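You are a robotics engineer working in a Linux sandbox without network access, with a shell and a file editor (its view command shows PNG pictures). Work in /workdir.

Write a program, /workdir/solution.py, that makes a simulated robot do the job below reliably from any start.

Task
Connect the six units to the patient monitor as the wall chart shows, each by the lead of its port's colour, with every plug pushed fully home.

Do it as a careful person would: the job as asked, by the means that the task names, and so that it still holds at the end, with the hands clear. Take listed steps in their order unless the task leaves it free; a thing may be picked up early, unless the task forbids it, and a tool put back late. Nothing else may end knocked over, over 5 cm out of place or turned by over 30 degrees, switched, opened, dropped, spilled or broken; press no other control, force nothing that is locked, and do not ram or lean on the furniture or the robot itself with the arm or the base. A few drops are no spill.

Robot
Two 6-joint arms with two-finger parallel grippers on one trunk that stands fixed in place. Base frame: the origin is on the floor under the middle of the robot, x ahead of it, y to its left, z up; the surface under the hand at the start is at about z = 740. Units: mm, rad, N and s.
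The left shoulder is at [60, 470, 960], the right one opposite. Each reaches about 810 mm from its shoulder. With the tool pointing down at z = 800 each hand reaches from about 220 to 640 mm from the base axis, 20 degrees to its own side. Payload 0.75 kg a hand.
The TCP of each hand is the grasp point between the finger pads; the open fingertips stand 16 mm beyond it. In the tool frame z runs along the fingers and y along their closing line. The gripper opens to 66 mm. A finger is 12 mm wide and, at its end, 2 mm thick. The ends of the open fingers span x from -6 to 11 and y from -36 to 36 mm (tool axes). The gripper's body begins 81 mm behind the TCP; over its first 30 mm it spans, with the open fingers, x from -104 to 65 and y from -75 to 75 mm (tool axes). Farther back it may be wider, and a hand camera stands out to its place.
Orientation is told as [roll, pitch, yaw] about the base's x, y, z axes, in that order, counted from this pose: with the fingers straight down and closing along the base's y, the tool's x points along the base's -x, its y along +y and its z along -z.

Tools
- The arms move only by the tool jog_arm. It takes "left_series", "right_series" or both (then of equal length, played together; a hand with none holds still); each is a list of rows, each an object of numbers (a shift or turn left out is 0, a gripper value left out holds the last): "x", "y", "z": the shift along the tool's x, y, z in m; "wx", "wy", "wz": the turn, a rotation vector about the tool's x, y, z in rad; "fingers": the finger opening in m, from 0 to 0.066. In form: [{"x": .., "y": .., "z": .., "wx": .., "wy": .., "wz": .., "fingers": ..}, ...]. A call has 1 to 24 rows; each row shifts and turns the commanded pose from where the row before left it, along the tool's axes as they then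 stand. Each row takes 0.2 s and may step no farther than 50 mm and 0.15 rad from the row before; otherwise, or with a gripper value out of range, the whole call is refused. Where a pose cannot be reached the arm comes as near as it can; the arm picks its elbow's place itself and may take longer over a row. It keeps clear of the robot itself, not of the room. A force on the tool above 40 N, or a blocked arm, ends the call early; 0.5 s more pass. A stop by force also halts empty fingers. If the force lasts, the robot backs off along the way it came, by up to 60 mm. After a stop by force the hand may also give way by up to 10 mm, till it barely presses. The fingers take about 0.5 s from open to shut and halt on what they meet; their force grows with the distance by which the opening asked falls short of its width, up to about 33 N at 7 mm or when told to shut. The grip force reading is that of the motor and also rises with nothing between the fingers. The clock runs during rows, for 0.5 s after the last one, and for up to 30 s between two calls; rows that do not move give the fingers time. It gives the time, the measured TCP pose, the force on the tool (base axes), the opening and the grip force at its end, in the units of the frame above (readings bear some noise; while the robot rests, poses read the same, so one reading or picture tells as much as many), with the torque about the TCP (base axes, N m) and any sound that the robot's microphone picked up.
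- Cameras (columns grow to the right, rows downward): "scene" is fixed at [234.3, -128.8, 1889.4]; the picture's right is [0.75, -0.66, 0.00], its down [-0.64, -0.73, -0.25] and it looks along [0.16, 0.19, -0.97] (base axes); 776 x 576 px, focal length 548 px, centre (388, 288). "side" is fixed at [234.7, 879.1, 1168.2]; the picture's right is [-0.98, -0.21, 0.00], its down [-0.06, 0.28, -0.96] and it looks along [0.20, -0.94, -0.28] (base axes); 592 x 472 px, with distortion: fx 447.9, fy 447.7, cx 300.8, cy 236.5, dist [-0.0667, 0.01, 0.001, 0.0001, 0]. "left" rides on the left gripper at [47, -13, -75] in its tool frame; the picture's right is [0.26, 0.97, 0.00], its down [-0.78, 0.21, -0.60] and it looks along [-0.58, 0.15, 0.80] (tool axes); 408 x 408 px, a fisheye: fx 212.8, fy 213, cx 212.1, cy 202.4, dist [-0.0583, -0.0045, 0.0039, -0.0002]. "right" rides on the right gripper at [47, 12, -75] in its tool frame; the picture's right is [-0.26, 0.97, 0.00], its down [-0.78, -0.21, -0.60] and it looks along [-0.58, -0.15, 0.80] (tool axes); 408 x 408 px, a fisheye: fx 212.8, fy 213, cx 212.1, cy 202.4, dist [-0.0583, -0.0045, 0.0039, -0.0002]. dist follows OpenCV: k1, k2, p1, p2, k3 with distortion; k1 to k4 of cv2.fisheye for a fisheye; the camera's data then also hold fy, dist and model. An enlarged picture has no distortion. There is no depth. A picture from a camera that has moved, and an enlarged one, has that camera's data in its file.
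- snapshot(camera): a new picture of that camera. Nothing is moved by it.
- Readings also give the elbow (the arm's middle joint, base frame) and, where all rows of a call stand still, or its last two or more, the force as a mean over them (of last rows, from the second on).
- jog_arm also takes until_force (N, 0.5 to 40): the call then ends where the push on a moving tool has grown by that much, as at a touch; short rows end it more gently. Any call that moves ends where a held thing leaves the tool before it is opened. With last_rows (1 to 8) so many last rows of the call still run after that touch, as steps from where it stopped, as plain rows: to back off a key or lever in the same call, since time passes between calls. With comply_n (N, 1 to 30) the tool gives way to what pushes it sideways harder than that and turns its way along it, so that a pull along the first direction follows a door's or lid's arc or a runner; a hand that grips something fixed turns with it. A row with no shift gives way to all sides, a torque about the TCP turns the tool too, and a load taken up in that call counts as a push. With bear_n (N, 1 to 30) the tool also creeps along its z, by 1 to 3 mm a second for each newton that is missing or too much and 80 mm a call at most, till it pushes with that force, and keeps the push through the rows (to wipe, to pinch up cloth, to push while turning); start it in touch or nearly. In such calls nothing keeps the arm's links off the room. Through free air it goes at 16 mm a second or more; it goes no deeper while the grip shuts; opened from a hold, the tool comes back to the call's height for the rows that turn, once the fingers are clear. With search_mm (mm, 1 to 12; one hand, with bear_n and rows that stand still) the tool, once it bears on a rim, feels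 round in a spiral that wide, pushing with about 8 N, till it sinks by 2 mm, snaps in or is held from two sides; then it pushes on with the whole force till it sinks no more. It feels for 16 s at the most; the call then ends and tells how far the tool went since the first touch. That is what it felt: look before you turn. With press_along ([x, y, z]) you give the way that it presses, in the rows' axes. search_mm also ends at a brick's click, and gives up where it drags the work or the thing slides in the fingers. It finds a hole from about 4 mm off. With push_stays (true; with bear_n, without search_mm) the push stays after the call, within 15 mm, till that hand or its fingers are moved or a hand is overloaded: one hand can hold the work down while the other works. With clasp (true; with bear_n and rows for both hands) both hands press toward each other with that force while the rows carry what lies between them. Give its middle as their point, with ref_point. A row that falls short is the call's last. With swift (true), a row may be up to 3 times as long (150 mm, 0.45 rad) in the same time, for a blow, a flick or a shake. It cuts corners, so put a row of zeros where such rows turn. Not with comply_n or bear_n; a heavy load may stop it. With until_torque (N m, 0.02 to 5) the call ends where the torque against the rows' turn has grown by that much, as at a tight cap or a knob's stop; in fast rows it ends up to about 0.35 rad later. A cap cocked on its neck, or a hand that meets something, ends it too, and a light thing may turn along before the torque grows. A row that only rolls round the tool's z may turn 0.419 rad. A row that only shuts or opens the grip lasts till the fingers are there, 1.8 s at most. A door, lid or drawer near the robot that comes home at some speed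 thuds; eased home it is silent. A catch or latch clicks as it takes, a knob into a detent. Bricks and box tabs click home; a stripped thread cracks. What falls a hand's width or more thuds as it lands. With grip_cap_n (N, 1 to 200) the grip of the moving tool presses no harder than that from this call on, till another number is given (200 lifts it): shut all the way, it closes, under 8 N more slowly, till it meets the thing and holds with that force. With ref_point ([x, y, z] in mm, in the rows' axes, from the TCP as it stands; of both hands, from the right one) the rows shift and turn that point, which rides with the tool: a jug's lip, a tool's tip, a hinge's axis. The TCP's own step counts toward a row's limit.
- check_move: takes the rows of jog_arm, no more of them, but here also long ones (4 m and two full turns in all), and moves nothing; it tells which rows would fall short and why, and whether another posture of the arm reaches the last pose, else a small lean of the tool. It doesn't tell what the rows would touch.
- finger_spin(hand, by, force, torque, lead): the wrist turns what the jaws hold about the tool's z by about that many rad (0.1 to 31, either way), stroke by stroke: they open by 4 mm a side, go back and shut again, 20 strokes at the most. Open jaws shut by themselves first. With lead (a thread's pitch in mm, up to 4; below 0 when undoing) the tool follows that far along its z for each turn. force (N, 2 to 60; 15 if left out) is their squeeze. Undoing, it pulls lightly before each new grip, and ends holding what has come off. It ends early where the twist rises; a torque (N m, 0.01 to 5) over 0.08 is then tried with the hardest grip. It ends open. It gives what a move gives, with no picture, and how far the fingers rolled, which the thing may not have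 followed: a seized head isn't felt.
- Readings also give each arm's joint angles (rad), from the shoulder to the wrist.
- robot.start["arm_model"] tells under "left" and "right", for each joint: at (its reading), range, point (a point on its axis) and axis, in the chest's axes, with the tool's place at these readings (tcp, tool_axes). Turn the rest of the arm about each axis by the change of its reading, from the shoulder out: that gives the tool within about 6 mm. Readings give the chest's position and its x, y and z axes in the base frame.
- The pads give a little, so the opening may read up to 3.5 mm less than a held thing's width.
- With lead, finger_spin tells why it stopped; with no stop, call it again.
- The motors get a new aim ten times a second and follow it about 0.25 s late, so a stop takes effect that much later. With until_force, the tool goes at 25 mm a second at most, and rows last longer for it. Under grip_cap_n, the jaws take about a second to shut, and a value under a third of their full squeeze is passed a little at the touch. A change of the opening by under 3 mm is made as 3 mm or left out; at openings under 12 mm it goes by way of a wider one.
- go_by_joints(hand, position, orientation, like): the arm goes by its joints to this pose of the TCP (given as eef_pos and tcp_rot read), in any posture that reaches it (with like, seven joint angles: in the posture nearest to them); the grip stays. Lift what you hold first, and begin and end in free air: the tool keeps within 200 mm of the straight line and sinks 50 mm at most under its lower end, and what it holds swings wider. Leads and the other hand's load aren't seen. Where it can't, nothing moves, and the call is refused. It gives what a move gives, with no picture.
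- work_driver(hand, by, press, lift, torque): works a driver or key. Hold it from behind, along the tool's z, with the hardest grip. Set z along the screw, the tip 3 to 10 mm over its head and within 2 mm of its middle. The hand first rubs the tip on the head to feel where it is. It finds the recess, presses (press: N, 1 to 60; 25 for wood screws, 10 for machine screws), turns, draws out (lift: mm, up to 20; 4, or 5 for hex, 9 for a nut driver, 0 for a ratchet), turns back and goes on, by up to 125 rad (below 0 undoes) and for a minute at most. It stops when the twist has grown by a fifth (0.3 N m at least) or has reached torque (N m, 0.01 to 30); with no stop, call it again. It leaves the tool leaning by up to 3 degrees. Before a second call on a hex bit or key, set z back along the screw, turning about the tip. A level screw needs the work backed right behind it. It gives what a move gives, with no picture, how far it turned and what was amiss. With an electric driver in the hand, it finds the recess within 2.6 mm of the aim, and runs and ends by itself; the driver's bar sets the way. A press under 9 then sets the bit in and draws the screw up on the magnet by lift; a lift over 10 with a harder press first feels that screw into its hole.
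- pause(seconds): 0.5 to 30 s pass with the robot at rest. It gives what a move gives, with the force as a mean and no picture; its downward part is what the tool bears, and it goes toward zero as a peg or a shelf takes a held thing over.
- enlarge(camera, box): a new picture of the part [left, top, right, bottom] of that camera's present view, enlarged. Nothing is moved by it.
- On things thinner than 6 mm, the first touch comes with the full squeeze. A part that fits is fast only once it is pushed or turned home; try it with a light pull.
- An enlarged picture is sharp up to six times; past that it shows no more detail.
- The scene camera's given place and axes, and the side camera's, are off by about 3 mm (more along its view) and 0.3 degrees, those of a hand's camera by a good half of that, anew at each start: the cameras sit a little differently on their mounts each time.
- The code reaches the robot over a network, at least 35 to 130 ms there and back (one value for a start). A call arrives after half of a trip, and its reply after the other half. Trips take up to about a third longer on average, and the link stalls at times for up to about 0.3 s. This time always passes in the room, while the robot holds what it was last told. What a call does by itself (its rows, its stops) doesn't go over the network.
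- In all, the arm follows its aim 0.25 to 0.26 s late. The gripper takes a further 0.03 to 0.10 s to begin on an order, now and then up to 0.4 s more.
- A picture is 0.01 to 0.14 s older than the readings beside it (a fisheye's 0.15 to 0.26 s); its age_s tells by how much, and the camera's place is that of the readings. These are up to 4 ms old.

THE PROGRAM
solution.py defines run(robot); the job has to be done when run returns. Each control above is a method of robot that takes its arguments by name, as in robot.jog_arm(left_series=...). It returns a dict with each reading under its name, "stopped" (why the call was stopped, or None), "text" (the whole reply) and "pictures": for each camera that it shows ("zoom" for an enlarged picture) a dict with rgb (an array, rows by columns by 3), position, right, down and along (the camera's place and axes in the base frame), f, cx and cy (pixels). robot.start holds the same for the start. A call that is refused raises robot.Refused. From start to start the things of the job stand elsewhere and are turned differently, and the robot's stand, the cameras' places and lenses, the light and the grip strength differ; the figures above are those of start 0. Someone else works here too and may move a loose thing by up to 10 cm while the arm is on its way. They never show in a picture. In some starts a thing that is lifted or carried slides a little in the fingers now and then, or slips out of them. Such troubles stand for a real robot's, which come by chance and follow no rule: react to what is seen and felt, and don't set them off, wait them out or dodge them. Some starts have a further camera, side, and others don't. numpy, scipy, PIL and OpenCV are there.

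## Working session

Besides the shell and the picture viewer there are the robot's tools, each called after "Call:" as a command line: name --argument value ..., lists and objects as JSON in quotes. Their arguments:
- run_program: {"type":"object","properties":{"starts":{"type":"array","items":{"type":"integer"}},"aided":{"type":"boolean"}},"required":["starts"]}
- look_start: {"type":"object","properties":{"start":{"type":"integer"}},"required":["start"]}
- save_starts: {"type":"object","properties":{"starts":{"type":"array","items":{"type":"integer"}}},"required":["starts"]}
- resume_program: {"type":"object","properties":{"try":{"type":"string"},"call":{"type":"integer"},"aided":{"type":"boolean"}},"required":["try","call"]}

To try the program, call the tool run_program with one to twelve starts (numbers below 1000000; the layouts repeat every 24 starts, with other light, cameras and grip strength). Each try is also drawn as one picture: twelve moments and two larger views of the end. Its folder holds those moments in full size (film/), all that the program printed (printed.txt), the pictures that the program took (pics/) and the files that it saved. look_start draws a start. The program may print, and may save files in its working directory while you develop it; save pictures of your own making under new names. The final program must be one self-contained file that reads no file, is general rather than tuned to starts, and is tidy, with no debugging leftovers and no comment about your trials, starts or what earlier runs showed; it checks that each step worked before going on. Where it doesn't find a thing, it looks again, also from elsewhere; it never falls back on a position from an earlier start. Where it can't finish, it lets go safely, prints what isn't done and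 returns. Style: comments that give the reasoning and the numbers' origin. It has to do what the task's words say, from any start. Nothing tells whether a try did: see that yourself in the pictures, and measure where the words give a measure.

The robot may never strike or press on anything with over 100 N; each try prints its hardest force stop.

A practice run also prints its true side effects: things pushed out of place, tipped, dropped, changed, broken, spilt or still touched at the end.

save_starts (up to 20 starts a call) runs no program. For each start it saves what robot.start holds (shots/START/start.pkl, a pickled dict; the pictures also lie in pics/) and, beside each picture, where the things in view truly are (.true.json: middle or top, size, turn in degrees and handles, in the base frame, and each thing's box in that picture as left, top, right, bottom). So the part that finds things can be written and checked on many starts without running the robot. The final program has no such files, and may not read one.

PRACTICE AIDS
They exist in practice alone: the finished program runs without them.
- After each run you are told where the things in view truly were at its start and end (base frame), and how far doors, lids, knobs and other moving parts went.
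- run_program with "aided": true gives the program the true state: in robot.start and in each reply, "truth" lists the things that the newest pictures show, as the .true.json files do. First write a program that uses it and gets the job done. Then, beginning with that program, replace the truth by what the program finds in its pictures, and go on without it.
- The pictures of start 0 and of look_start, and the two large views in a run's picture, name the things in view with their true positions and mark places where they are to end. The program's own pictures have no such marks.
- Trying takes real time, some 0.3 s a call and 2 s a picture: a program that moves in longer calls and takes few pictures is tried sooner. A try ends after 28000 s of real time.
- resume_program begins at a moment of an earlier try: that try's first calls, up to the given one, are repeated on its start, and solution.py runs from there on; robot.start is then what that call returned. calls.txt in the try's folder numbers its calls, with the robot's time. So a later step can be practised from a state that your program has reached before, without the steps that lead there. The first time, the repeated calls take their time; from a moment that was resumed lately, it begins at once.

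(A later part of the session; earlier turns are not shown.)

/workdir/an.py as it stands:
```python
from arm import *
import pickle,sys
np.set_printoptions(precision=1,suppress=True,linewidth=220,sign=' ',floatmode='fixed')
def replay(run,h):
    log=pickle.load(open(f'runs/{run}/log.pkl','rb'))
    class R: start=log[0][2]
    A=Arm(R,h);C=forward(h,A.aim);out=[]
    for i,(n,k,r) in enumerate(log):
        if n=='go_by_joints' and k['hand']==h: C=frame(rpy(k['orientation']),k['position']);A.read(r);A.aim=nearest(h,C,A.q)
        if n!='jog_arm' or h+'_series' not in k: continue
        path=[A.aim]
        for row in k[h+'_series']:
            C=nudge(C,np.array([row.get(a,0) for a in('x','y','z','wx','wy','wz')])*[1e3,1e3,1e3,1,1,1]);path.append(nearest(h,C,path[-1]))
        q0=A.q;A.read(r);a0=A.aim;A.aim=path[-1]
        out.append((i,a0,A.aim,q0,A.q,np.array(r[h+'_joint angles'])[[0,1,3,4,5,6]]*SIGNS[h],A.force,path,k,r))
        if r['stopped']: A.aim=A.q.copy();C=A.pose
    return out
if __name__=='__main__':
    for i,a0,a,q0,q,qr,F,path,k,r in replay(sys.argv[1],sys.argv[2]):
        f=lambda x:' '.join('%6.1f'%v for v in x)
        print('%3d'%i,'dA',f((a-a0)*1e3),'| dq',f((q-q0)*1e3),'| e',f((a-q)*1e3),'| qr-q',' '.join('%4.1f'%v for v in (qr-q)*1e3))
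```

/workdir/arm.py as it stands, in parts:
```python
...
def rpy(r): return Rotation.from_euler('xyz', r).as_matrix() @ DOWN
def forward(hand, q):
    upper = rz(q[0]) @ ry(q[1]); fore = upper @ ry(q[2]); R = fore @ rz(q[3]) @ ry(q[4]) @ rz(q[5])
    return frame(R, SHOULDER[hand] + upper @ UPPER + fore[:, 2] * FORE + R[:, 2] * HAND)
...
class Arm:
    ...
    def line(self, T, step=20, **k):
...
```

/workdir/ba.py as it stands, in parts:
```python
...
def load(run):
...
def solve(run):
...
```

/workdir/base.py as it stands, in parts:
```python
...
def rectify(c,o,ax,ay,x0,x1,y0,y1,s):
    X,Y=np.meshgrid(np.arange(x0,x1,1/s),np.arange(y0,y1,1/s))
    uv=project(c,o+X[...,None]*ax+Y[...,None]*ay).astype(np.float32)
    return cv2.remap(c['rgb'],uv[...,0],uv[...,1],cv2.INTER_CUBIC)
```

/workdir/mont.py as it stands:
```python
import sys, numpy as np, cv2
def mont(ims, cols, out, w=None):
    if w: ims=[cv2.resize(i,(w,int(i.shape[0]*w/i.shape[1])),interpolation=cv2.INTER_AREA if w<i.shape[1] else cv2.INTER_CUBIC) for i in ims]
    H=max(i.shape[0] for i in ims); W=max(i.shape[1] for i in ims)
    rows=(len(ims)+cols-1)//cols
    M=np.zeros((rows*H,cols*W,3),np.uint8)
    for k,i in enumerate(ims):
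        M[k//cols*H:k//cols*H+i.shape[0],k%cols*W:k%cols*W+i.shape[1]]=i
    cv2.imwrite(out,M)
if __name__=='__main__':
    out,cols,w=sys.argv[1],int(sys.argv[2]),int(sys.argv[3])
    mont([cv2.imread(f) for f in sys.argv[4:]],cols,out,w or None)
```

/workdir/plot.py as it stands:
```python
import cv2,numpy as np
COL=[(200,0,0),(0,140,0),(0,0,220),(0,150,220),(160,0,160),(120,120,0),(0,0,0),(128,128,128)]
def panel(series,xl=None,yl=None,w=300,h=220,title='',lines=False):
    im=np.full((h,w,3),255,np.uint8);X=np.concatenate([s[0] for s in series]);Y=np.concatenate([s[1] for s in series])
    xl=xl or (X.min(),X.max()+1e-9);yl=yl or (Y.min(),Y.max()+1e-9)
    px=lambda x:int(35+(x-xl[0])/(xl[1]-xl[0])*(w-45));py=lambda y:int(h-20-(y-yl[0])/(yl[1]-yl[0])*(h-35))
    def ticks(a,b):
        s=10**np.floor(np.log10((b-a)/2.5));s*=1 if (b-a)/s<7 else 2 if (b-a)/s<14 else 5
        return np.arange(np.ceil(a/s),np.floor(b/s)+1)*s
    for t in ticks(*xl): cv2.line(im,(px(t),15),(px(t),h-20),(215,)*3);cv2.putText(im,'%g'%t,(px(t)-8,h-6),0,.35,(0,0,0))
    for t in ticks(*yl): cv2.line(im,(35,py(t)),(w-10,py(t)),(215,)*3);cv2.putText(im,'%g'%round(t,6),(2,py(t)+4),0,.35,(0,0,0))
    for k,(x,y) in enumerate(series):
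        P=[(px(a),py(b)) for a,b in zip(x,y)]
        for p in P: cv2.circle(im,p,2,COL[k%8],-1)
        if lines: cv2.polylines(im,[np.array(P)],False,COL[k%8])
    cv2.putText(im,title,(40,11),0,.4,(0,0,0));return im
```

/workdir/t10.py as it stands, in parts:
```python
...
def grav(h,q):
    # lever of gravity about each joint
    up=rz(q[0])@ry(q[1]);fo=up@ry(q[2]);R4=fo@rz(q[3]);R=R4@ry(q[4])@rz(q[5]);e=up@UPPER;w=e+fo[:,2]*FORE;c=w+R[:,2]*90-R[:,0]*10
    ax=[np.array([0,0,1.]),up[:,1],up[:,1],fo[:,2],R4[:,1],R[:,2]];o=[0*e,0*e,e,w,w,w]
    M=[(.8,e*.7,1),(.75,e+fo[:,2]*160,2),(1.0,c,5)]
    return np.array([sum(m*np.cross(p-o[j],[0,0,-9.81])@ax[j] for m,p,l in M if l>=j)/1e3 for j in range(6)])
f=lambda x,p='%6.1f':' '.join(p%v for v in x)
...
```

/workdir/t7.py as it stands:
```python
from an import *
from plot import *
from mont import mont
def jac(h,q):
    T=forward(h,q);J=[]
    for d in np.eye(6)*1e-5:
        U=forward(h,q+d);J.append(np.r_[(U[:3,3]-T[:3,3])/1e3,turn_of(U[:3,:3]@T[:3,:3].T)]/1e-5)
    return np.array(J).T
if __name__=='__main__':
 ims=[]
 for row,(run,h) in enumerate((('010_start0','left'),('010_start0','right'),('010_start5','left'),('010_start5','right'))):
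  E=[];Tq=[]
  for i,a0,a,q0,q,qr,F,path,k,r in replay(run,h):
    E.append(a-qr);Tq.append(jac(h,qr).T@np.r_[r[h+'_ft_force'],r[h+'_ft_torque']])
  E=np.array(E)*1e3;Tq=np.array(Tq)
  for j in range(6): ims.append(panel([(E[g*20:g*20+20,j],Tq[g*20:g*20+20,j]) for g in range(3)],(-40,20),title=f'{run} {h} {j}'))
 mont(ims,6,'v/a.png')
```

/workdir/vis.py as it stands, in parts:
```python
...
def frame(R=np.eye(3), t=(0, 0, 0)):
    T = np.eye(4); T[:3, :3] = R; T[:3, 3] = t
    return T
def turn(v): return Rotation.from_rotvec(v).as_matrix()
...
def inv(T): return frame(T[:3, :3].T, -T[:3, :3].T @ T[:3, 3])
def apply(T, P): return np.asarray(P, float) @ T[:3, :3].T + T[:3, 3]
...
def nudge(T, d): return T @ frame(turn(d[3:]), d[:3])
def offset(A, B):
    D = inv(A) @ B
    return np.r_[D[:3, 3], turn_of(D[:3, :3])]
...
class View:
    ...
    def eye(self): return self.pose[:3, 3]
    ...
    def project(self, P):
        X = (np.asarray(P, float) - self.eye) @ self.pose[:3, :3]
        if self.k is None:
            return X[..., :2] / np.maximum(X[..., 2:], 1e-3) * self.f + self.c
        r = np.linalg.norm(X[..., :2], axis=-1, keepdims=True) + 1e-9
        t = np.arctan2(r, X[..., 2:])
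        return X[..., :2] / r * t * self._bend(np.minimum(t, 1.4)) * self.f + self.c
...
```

```bash
cd /workdir
cat > t11.py <<'EOF'
from t10 import *
from t7 import jac
def adj(T):
    R,t=T[:3,:3],T[:3,3];S=np.array([[0,-t[2],t[1]],[t[2],0,-t[0]],[-t[1],t[0],0]]);return np.block([[R,S@R],[0*R,R]])
for run in sys.argv[1:]:
  D=[d for d in pickle.load(open(f'v/ba_{run}.pkl','rb')) if d['n']>40]
  for d in D: d['g']=grav(d['h'],d['q'])
  for name,use in(('offs',[1,0,0,0,0]),('flex',[1,1,0,0,0]),('back',[1,0,1,0,0]),('gsign',[1,0,0,1,0]),('gain',[1,0,0,0,1]),('all',[1,1,1,1,1])):
    x=np.zeros(7+72);pr=np.r_[[30]*3,[.05]*3,.02,np.tile(np.r_[[.08]*6,np.array([1,.003,.003,.03,.03,.03])*use[1]+1e-9,[.01*use[2]+1e-9]*6,[.01*use[3]+1e-9]*6,[.01*use[4]+1e-9]*6,[1.7]*3,[.003]*3],2)]
    for it in range(6):
        H=np.diag(1/pr**2);g=x/pr**2;rs=[]
        for d in D:
            o=7+(d['h']=='right')*36;p=x[o:o+36];q=d['q'];B=np.hstack([np.diag(b) for b in(np.ones(6),d['g'],np.sign(d['dq']),np.tanh(d['g']/.1),q-[0,0,2,0,0,0])])
            qq=q+B@p[:30];F=forward(d['h'],qq);G=frame(turn(x[3:6]),x[:3]);M=nudge(d['mount'],p[30:]);C=d['cam'].copy();u=C[:3,3]-[300,0,950];C[:3,3]+=u*x[6]
            T=G@C@inv(M);r=offset(T,F);J=np.zeros((6,79));Jq=jac(d['h'],qq);Jq[:3]*=1e3;Rt=np.kron(np.eye(2),F[:3,:3].T)
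            J[:,o:o+30]=Rt@Jq@B;J[:,o+30:o+36]=adj(M);J[:,:6]=-adj(inv(T));J[:3,6]=-F[:3,:3].T@u
            s=np.array([.8,.8,.8,.003,.003,.003]);w=1/s**2/(1+((r/s)**2).mean()/(4 if it else 1e5));H+=J.T*w@J;g+=J.T*w@r;rs.append(r)
        x=x-np.linalg.solve(H,g)
    print(run,name,'med',f(np.median(np.abs(rs),0)*1.48*[1,1,1,57,57,57],'%5.2f'),'G',f(x[:7]*[1,1,1,57,57,57,100]))
    if name in('offs','all'):
      for k in(0,1):
        p=x[7+36*k:][:36];print('    ',f(np.degrees(p[:6])),'| mount',f(p[30:]*[1,1,1,57,57,57],'%5.1f'));
        if name=='all': print('       flex',f(p[6:12]*1e3),'| back',f(p[12:18]*1e3),'| gsign',f(p[18:24]*1e3),'| gain',f(p[24:30]*1e3))
EOF
time OMP_NUM_THREADS=1 python3 t11.py 011_start0 011_start3 011_start8
```

```text
011_start0 offs med  0.45  0.40  0.57  0.11  0.11  0.06 G    2.4    0.8    0.6    0.2   -0.2    0.4    1.0
        0.7   -0.0    0.1   -1.1    2.1   -2.2 | mount   1.7   3.0  -1.6   0.0   0.0   0.0
        1.3   -0.1    0.3   -2.5   -0.4   -6.6 | mount   0.1  -0.2  -3.4  -0.0  -0.1  -0.1
011_start0 flex med  0.47  0.38  0.48  0.10  0.12  0.05 G    2.0    0.4    0.6    0.2   -0.2    0.4    0.9
011_start0 back med  0.44  0.41  0.53  0.09  0.11  0.04 G    2.1    0.8    0.8    0.2   -0.2    0.4    0.9
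011_start0 gsign med  0.44  0.40  0.54  0.09  0.11  0.05 G    1.9    0.6    0.7    0.2   -0.2    0.4    0.9
011_start0 gain med  0.38  0.40  0.56  0.09  0.10  0.05 G    1.6    0.6    0.7    0.2   -0.2    0.5    1.0
011_start0 all med  0.46  0.42  0.50  0.10  0.08  0.06 G    1.4    0.3    0.8    0.2   -0.2    0.5    1.0
        1.0   -0.4    0.2   -1.1    2.0   -2.2 | mount   1.5   2.8  -1.1  -0.0  -0.0  -0.0
       flex    0.0    0.4    0.3    2.3    5.0   -4.1 | back   -0.6   -0.0   -0.1   -0.6   -0.0   -0.4 | gsign    0.0   -0.1    0.1    2.8   -1.4   -4.5 | gain    5.2    1.4    2.6    1.8    2.3    1.0
        1.4   -0.3    0.2   -2.5   -0.4   -6.7 | mount  -0.1  -0.0  -3.6   0.0  -0.1  -0.1
       flex    0.0    0.8    0.3    0.3   -0.3   -0.5 | back   -0.0   -0.3   -0.3    0.0   -0.2   -0.6 | gsign    0.0   -0.1    0.0   -0.4    0.1   -0.6 | gain   -0.7   -2.0    2.1    0.0    0.6   -0.2
011_start3 offs med  0.52  0.48  0.45  0.11  0.09  0.10 G    9.5    2.3    2.2    0.0   -0.4    0.2    0.1
       -0.5    0.0   -0.5    3.6   -0.1    0.4 | mount   0.7   2.0  -1.0   0.2  -0.1  -0.1
       -0.4   -0.1   -0.2    3.3   -3.2   -1.2 | mount   0.5   1.8   0.2  -0.5   0.1   0.1
011_start3 flex med  0.49  0.41  0.47  0.12  0.09  0.10 G    9.4    2.7    2.1    0.1   -0.3    0.3    0.0
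011_start3 back med  0.51  0.48  0.51  0.14  0.11  0.08 G    9.5    2.2    2.2    0.0   -0.4    0.2    0.1
011_start3 gsign med  0.50  0.44  0.46  0.12  0.09  0.11 G    9.7    2.3    2.2    0.0   -0.4    0.2    0.1
011_start3 gain med  0.44  0.34  0.44  0.09  0.09  0.10 G    9.5    2.8    3.1    0.1   -0.3    0.2    0.1
011_start3 all med  0.36  0.45  0.44  0.10  0.07  0.07 G    9.9    2.2    3.3    0.0   -0.4    0.3    0.1
       -0.5    0.0   -0.3    3.6   -0.1    0.4 | mount   0.8   2.5  -1.3   0.2  -0.1  -0.1
       flex    0.0   -0.3   -1.0    6.3   11.1    4.1 | back    0.1   -0.2   -0.3   -1.0   -0.6    0.7 | gsign    0.0    0.0   -0.1   -0.3   -1.5    4.5 | gain   -0.9    2.9   -0.5    2.7    1.1   -0.8
       -0.4   -0.1   -0.3    3.3   -3.2   -1.3 | mount   0.3   1.9  -0.2  -0.3   0.1   0.1
       flex    0.0    0.5   -1.0   -3.4   -2.1    0.2 | back    0.0   -0.1   -0.1    0.2    0.1   -0.4 | gsign    0.0   -0.0   -0.1   -0.9    0.2    0.3 | gain   -0.8   -3.9    1.6   -1.2    4.1   -0.3
011_start8 offs med  0.74  0.80  0.53  0.12  0.14  0.12 G    7.7    7.3    5.2    0.4   -0.3    0.0    0.5
        2.8   -0.8    0.3   -7.8   -1.1   -0.9 | mount   1.2   4.4  -2.7  -0.1   0.0   0.0
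       -0.0   -0.5    0.1   -0.8   -0.8    2.2 | mount  -1.7   0.3  -2.9  -0.1   0.1   0.1
011_start8 flex med  0.69  0.76  0.52  0.11  0.13  0.10 G    7.9    7.2    5.3    0.4   -0.2    0.0    0.6
011_start8 back med  0.73  0.73  0.57  0.11  0.12  0.09 G    7.8    7.2    5.3    0.4   -0.3    0.0    0.5
011_start8 gsign med  0.72  0.85  0.49  0.14  0.14  0.10 G    8.3    7.4    5.4    0.5   -0.3    0.0    0.6
011_start8 gain med  0.63  0.76  0.46  0.15  0.13  0.08 G    6.8    7.1    6.0    0.4   -0.2   -0.0    0.6
011_start8 all med  0.74  0.71  0.55  0.15  0.15  0.07 G    5.4    6.9    6.2    0.4   -0.1   -0.0    0.6
        2.7   -0.4    0.4   -7.8   -0.9   -0.8 | mount   1.2   4.1  -3.1   0.0   0.0   0.0
       flex    0.0   -0.8   -1.0   -1.7   -1.4    1.4 | back    0.5    0.4   -0.2   -0.1    0.2   -0.3 | gsign    0.0   -0.1    0.1    2.3   -1.8    1.5 | gain   -0.8   -1.1   -3.4    3.6   -2.8   -2.1
       -0.2   -0.2    0.4   -0.7   -0.7    2.1 | mount  -1.3   0.7  -3.5  -0.0   0.1   0.1
       flex    0.0   -0.9   -0.9    3.7   -3.4   -2.4 | back   -0.1    0.2   -0.4    0.1    0.1    0.1 | gsign    0.0   -0.0    0.1   -1.4    0.8   -2.6 | gain    1.3    1.0   -3.4   -0.1    0.6   -0.1
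real	0m7.043s
user	0m6.856s
sys	0m0.096s
```

```bash
cd /workdir
python3 - <<'EOF'
import pickle,numpy as np,cv2
from mont import mont
ims=[]
for s in range(24):
    d=pickle.load(open(f'shots/{s}/start.pkl','rb'))
    print(s,d['left_eef_pos'],d['right_eef_pos'],d['left_tcp_rot'],d.get('chest position'),list(d['pictures']))
    if 'side' in d['pictures'] and len(ims)<6: ims.append(d['pictures']['side']['rgb'][:,:,::-1])
ims=[cv2.resize((255*(i/255)**.6).astype(np.uint8),(640,510)) for i in ims]
mont(ims,3,'v/a.png')
EOF
```

```text
0 [300.5, 186.8, 1104.5] [279.9, -70.4, 1103.5] [0.01, 0.01, -0.004] [-0.1, 0.0, 960.0] ['scene', 'right', 'left', 'side']
1 [301.8, 183.7, 1104.7] [283.3, -53.4, 1103.5] [0.009, 0.01, -0.002] [0.2, -0.0, 960.1] ['scene', 'right', 'left', 'side']
2 [276.7, 80.3, 1103.4] [259.8, -123.9, 1103.5] [0.014, 0.01, -0.005] [-0.2, -0.0, 960.1] ['scene', 'right', 'left', 'side']
3 [263.7, 119.5, 1103.5] [271.0, -99.7, 1103.4] [0.014, 0.007, -0.003] [0.2, -0.1, 960.0] ['scene', 'right', 'left', 'side']
4 [298.0, 191.1, 1104.3] [277.9, -77.8, 1127.0] [0.011, 0.009, -0.002] [0.1, 0.1, 959.9] ['scene', 'right', 'left', 'side']
5 [308.5, 172.4, 1126.8] [278.2, -76.7, 1102.8] [0.012, 0.008, -0.004] [0.2, 0.0, 959.9] ['scene', 'right', 'left', 'side']
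6 [278.0, 219.3, 1143.6] [284.2, -49.1, 1103.0] [0.011, 0.009, 0.0] [-0.2, 0.1, 960.0] ['scene', 'right', 'left', 'side']
7 [262.2, 122.2, 1103.8] [274.4, -88.4, 1103.8] [0.014, 0.007, -0.004] [0.0, 0.0, 959.9] ['scene', 'right', 'left', 'side']
8 [265.0, 115.0, 1103.6] [270.3, -101.1, 1104.1] [0.014, 0.011, -0.004] [0.1, -0.0, 960.0] ['scene', 'right', 'left', 'side']
9 [273.2, 92.8, 1125.4] [296.7, -192.5, 1104.2] [0.014, 0.009, -0.003] [0.1, -0.0, 959.9] ['scene', 'right', 'left', 'side']
10 [285.8, 40.9, 1103.0] [300.5, -290.7, 1127.8] [0.016, 0.007, -0.005] [0.2, -0.0, 960.1] ['scene', 'right', 'left', 'side']
11 [281.2, 65.4, 1103.3] [256.3, -133.1, 1132.5] [0.016, 0.007, -0.003] [0.0, -0.1, 960.1] ['scene', 'right', 'left', 'side']
12 [267.6, 109.8, 1104.0] [309.1, -170.7, 1103.9] [0.014, 0.007, -0.004] [-0.0, -0.0, 960.1] ['scene', 'right', 'left', 'side']
13 [276.6, 81.8, 1103.5] [265.7, -111.8, 1103.6] [0.014, 0.008, -0.003] [-0.2, 0.1, 960.0] ['scene', 'right', 'left', 'side']
14 [276.5, 82.5, 1103.7] [272.3, -94.9, 1103.3] [0.012, 0.009, -0.003] [0.1, 0.0, 959.8] ['scene', 'right', 'left', 'side']
15 [298.0, 191.4, 1104.3] [280.8, -68.3, 1103.3] [0.012, 0.009, -0.002] [-0.1, -0.1, 959.9] ['scene', 'right', 'left', 'side']
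16 [309.4, 171.6, 1104.1] [277.9, -78.1, 1103.0] [0.012, 0.01, -0.002] [-0.2, 0.1, 960.0] ['scene', 'right', 'left', 'side']
17 [300.4, 469.9, 1156.3] [318.8, -310.9, 1179.9] [0.002, 0.012, 0.002] [0.1, -0.0, 959.9] ['scene', 'right', 'left', 'side']
18 [289.5, 203.6, 1104.6] [278.0, -76.5, 1103.1] [0.01, 0.009, -0.002] [0.0, -0.0, 960.1] ['scene', 'right', 'left', 'side']
19 [277.8, 220.2, 1128.6] [300.6, -470.6, 1156.7] [0.01, 0.009, -0.002] [0.1, -0.1, 959.9] ['scene', 'right', 'left', 'side']
20 [273.7, 92.3, 1103.4] [313.3, -162.8, 1103.6] [0.014, 0.009, -0.004] [-0.2, 0.0, 960.1] ['scene', 'right', 'left', 'side']
21 [267.9, 108.9, 1139.7] [273.4, -91.1, 1103.2] [0.012, 0.007, -0.005] [0.2, 0.1, 960.0] ['scene', 'right', 'left', 'side']
22 [272.2, 318.5, 1197.4] [287.0, -31.8, 1102.9] [0.009, 0.009, -0.002] [0.1, 0.1, 960.2] ['scene', 'right', 'left', 'side']
23 [358.7, 285.0, 1104.7] [285.4, -42.4, 1102.7] [0.009, 0.01, -0.002] [-0.1, 0.1, 960.0] ['scene', 'right', 'left', 'side']
```

View /workdir/v/a.png

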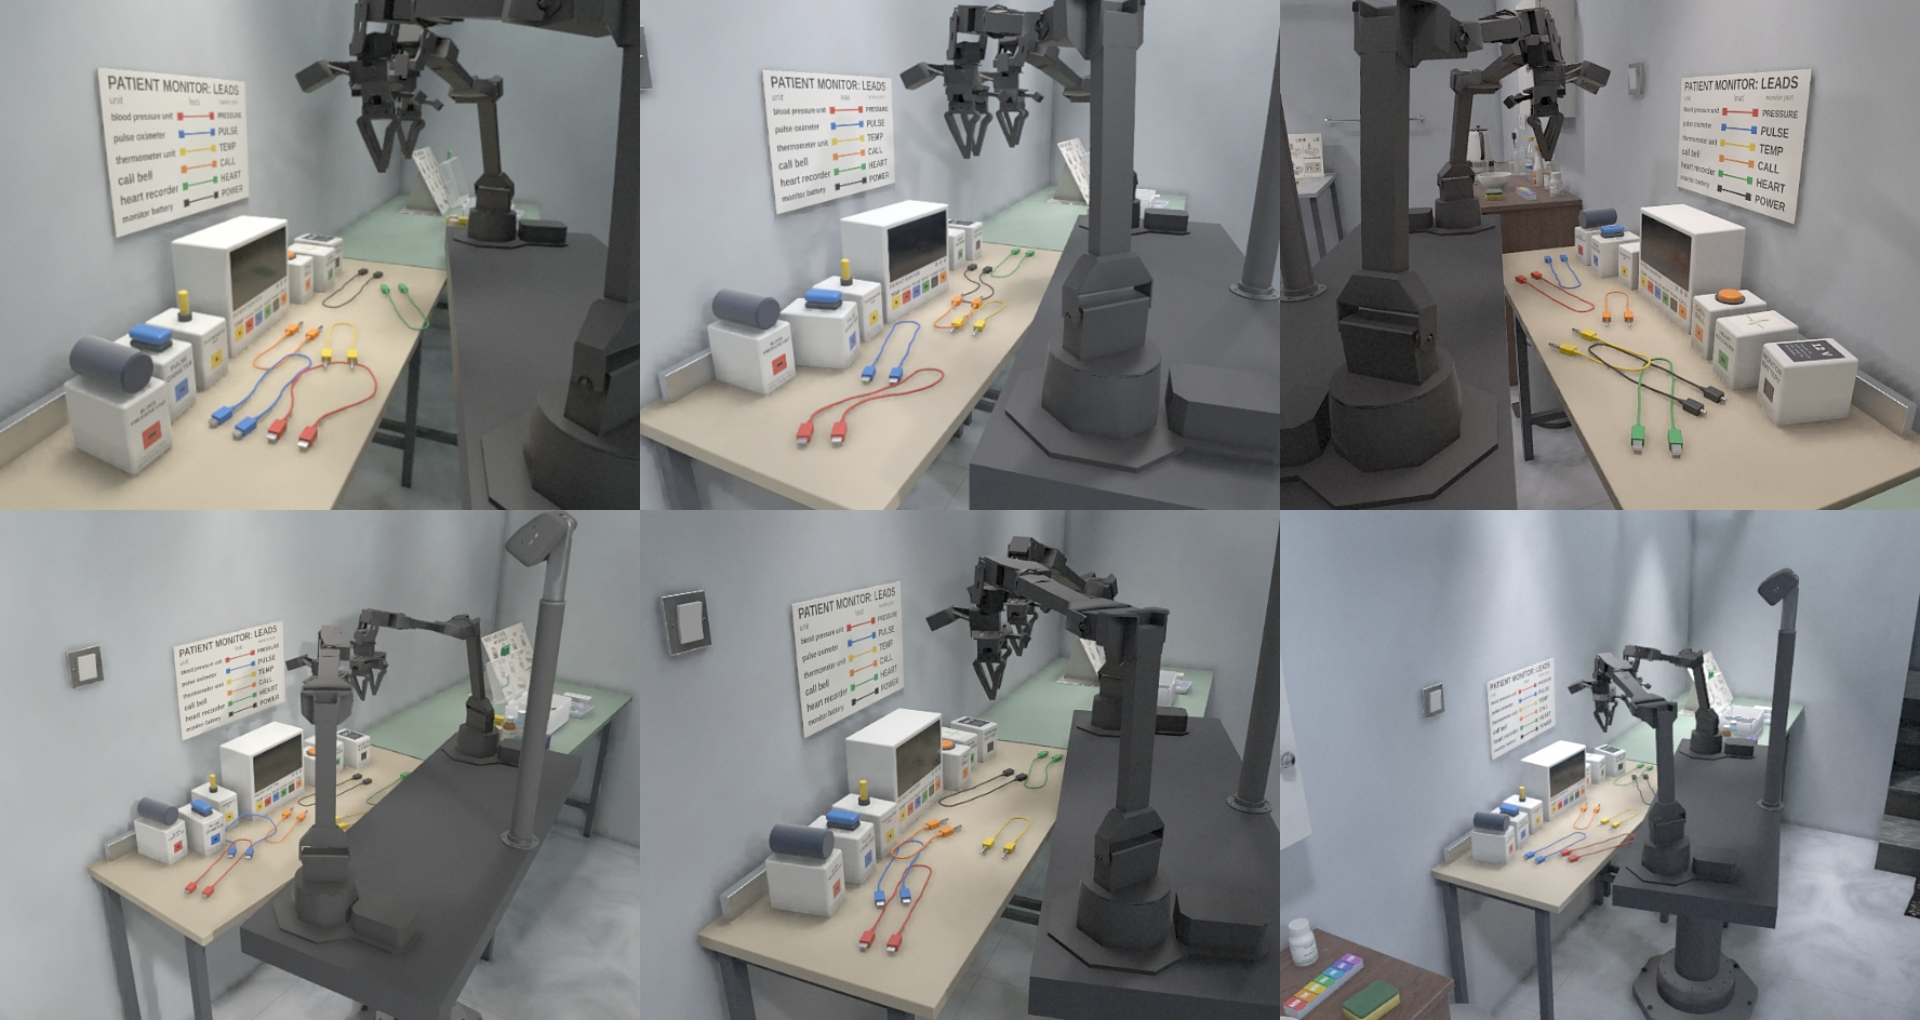

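```bash
cd /workdir && python3 - <<'EOF'
import pickle,numpy as np,cv2,base
from mont import mont
def R(s,u,v):
    c=pickle.load(open(f'shots/{s}/start.pkl','rb'))['pictures']['side'];h,w=c['rgb'].shape[:2];uv=np.array([(u+.5)*w/640-.5,(v+.5)*h/510-.5])
    t=uv.copy()
    for _ in range(8): t+=uv-base.project(c,c['position']+100*base.ray(c,t))
    return c['position'],base.ray(c,t)
print(base.tri([R(1,330,467),R(3,240,417),R(4,390,467),R(5,333,378)]))
print(base.tri([R(3,241,445),R(5,334,397),R(1,329,499)]))
# hand outline from the side: draw a tool-frame grid
from arm import *
ims=[]
for s,h in((0,'left'),(2,'right'),(17,'left'),(19,'right'),(22,'left'),(10,'right')):
    d=pickle.load(open(f'shots/{s}/start.pkl','rb'));c=d['pictures']['side'];T=frame(rpy(d[h+'_tcp_rot']),d[h+'_eef_pos']);print(s,apply(inv(T),c['position']).round())
    im=base.rectify(c,T[:3,3],T[:3,0],T[:3,2],-160,140,-300,40,1.8)[:,:,::-1];im=(255*(im/255)**.55).astype(np.uint8).copy()
    for a in range(-300,200,50):
        cv2.line(im,(int((a+160)*1.8),0),(int((a+160)*1.8),700),(0,0,255));cv2.line(im,(0,int((a+300)*1.8)),(700,int((a+300)*1.8)),(0,0,255))
    ims.append(im)
mont(ims,3,'v/a.png')
EOF
```

```text
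(array([177.66281586, 599.79504446, 828.49522352]), [np.float64(1.3764935779922083), np.float64(4.129057293438558), np.float64(1.9501340954285), np.float64(5.116671172581235)])
(array([176.04719242, 599.86183889, 772.80532684]), [np.float64(7.703786402373311), np.float64(7.3424822903029225), np.float64(13.079550570360723)])
0 [ 69. 693. -56.]
2 [  84. -822.  -67.]
17 [  189. -1532.  -145.]
19 [ 208. 1522.  -14.]
22 [  -45. -1862.   -68.]
10 [ -31. 1033.  -95.]
```

View /workdir/v/a.png

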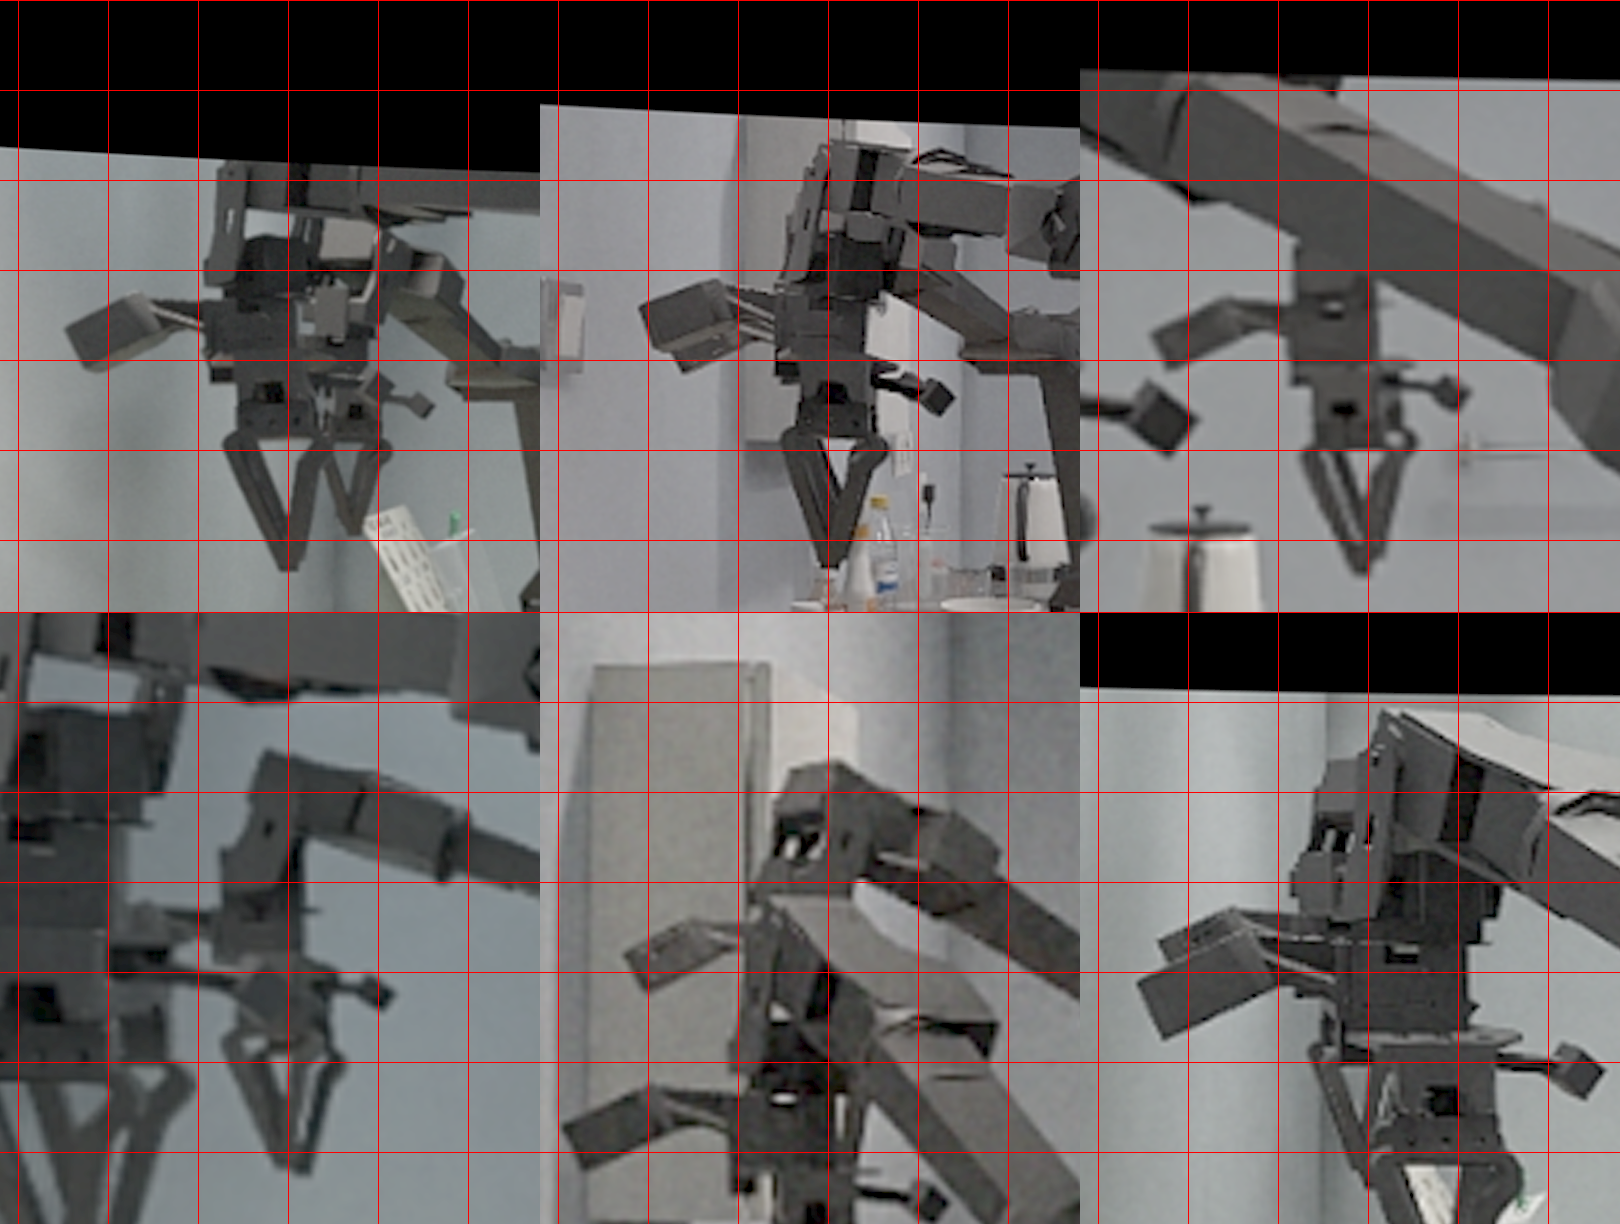

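```bash
cd /workdir
cat > t12.py <<'EOF'
from an import *
for run in ('011_start0','011_start8'):
 for h in('left','right'):
  for i,a0,a,q0,q,qr,F,path,k,r in replay(run,h):
    P=np.array(path);f=lambda x:' '.join('%6.0f'%v for v in x)
    if np.abs(P[:,4]).min()<.2 or np.abs(a-qr).max()>.05: print(run,h,i,'q4 %.2f..%.2f min %.2f'%(P[0,4],P[-1,4],np.abs(P[:,4]).min()),'dq',f((a-a0)*1e3),'e',f((a-qr)*1e3),r['stopped'])
EOF
python3 t12.py; cat runs/011_start0/calls.txt | head -5 | cut -c1-300
```

```text
011_start0 right 85 q4 0.57..-0.62 min 0.04 dq    579     74   -397   1171  -1181    -96 e      1      2    -17      0     -4      3 None
011_start0 right 95 q4 -1.67..0.02 min 0.02 dq     49   -537    854  -2291   1685   2016 e      1    -36      4   -211      2    205 None
011_start0 right 96 q4 0.02..0.93 min 0.02 dq     26   -291    463  -1241    913   1092 e     -1    -19      0    -10      2      6 None
011_start8 right 85 q4 0.57..-0.62 min 0.04 dq    579     74   -397   1171  -1181    -96 e      3     -4    -16      5     -4     -2 None
011_start8 right 95 q4 -1.67..0.02 min 0.02 dq     49   -537    854  -2291   1685   2016 e      3    -34      4   -198      1    193 None
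011_start8 right 96 q4 0.02..0.93 min 0.02 dq     26   -291    463  -1241    913   1092 e      1    -19      4    -15      4     13 None
1 1.9 s go_by_joints
2 4.0 s go_by_joints
3 6.6 s jog_arm
4 6.7 s snapshot
5 8.5 s jog_arm
```

```bash
cd /workdir && cat > t13.py <<'EOF'
from t10 import *
for run in ('011_start0','011_start3','011_start8','010_start0','010_start5'):
 for h in('left','right'):
  D=[(a-qr,grav(h,qr),np.array(path[-1]-path[-3 if len(path)>3 else 0]),a-a0,qr) for i,a0,a,q0,q,qr,F,path,k,r in replay(run,h) if abs(qr[4])>.25]
  E,G,_,dq,Q=map(np.array,zip(*D));s=''
  for j in range(6):
    m=np.abs(dq[:,j])>.035;d=np.sign(dq[m,j]);g=G[m,j]
    X=np.c_[np.ones(m.sum()),d,g,d*np.abs(g)];pr=np.array([1e-3 if j in(1,2) else 5,20,20,20]) if j in(1,2,3,4) else np.array([5,20,1e-3,1e-3])
    x=np.linalg.solve(X.T@X/4+np.diag(1/pr**2),X.T@E[m,j]*1e3/4);s+=' | '+f(x if j in(1,2,3,4) else x[:2],'%4.1f')+' ~%.1f'%np.std(E[m,j]*1e3-X@x)
  print(run,h[0],s)
print(G.mean(0),G.std(0))
EOF
OMP_NUM_THREADS=1 python3 t13.py
```

```text
011_start0 l  |  1.6  1.8 ~3.2 | -0.0 -2.1 -2.2  2.1 ~3.4 | -0.0  7.4 -2.4  0.5 ~4.0 | -1.4  3.2 -13.9 -1.9 ~3.9 | -0.3 -1.2 -3.1 16.5 ~3.3 |  0.5  3.1 ~5.5
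011_start0 r  | -1.3  3.0 ~4.5 |  0.0  5.5 -2.4  1.1 ~3.6 | -0.0 -2.5 -1.8  2.4 ~4.3 | -0.6  3.7 -11.3 -4.9 ~5.4 | -1.1  1.6 -7.0  4.3 ~3.4 |  0.7  4.3 ~8.7
011_start3 l  |  1.2  0.7 ~3.3 | -0.0  3.9 -2.1  1.2 ~3.5 | -0.0  3.9 -2.3  1.4 ~4.3 | -1.7  2.1 -11.4  1.5 ~3.3 | -0.2  3.8 -6.1 -0.1 ~4.2 |  1.5  4.1 ~5.5
011_start3 r  | -0.1  3.6 ~3.7 |  0.0  2.7 -2.4  1.3 ~5.3 | -0.0 10.4 -1.3 -0.7 ~3.9 |  1.1  3.8 -13.8 -2.1 ~5.0 | -3.5  3.1 -10.5  0.1 ~5.0 |  1.1  3.5 ~6.4
011_start8 l  |  0.3  2.0 ~1.9 | -0.0  3.2 -2.2  1.3 ~2.3 | -0.0  4.2 -2.3  1.2 ~2.5 | -3.5  4.7 -13.6 -7.0 ~2.8 |  0.8  3.8 -3.8  3.1 ~2.6 |  1.0  3.2 ~3.8
011_start8 r  | -0.5  2.2 ~2.7 |  0.0  3.6 -2.2  1.2 ~2.7 | -0.0  1.9 -2.0  1.2 ~3.2 | -0.6  3.2 -11.3 -2.4 ~3.7 | -1.2  4.5 -0.9 -2.2 ~2.8 |  1.7  3.5 ~4.7
010_start0 l  | -1.0  1.4 ~2.9 | -0.0 -0.1 -2.6  1.9 ~3.1 |  0.0  2.8 -1.6  1.6 ~4.0 | -1.4  5.0 -10.1 -6.5 ~3.2 |  0.3  4.8 -1.2 -1.6 ~2.4 | -3.1  6.2 ~4.3
010_start0 r  | -1.5 -0.3 ~3.2 | -0.0  3.9 -2.1  1.5 ~2.5 | -0.0  9.6 -2.5 -0.4 ~3.3 | -1.4  3.9 -7.5 -0.2 ~1.4 | -2.7  3.1 -11.2 -1.9 ~1.8 |  1.3  3.0 ~3.4
010_start5 l  | -0.1  1.1 ~2.8 |  0.0  7.1 -2.1  1.0 ~2.2 | -0.0  7.2 -1.0  0.6 ~4.0 | -5.5 -0.2 -26.2  7.3 ~2.8 | -1.2  6.7 -3.4 -6.1 ~2.1 | -5.4  5.4 ~4.2
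010_start5 r  | -2.5 -0.4 ~3.4 |  0.0 -6.5 -1.9  2.7 ~2.6 |  0.0 -0.7 -1.9  3.5 ~5.4 | -6.6  7.3  2.4 -5.6 ~2.2 | -1.2  4.9  7.7 -1.2 ~3.3 |  0.7  2.0 ~3.3
[ 0.0  6.8  3.3  0.5 -0.3 -0.0] [ 0.0  1.5  0.6  0.1  0.2  0.0]
```

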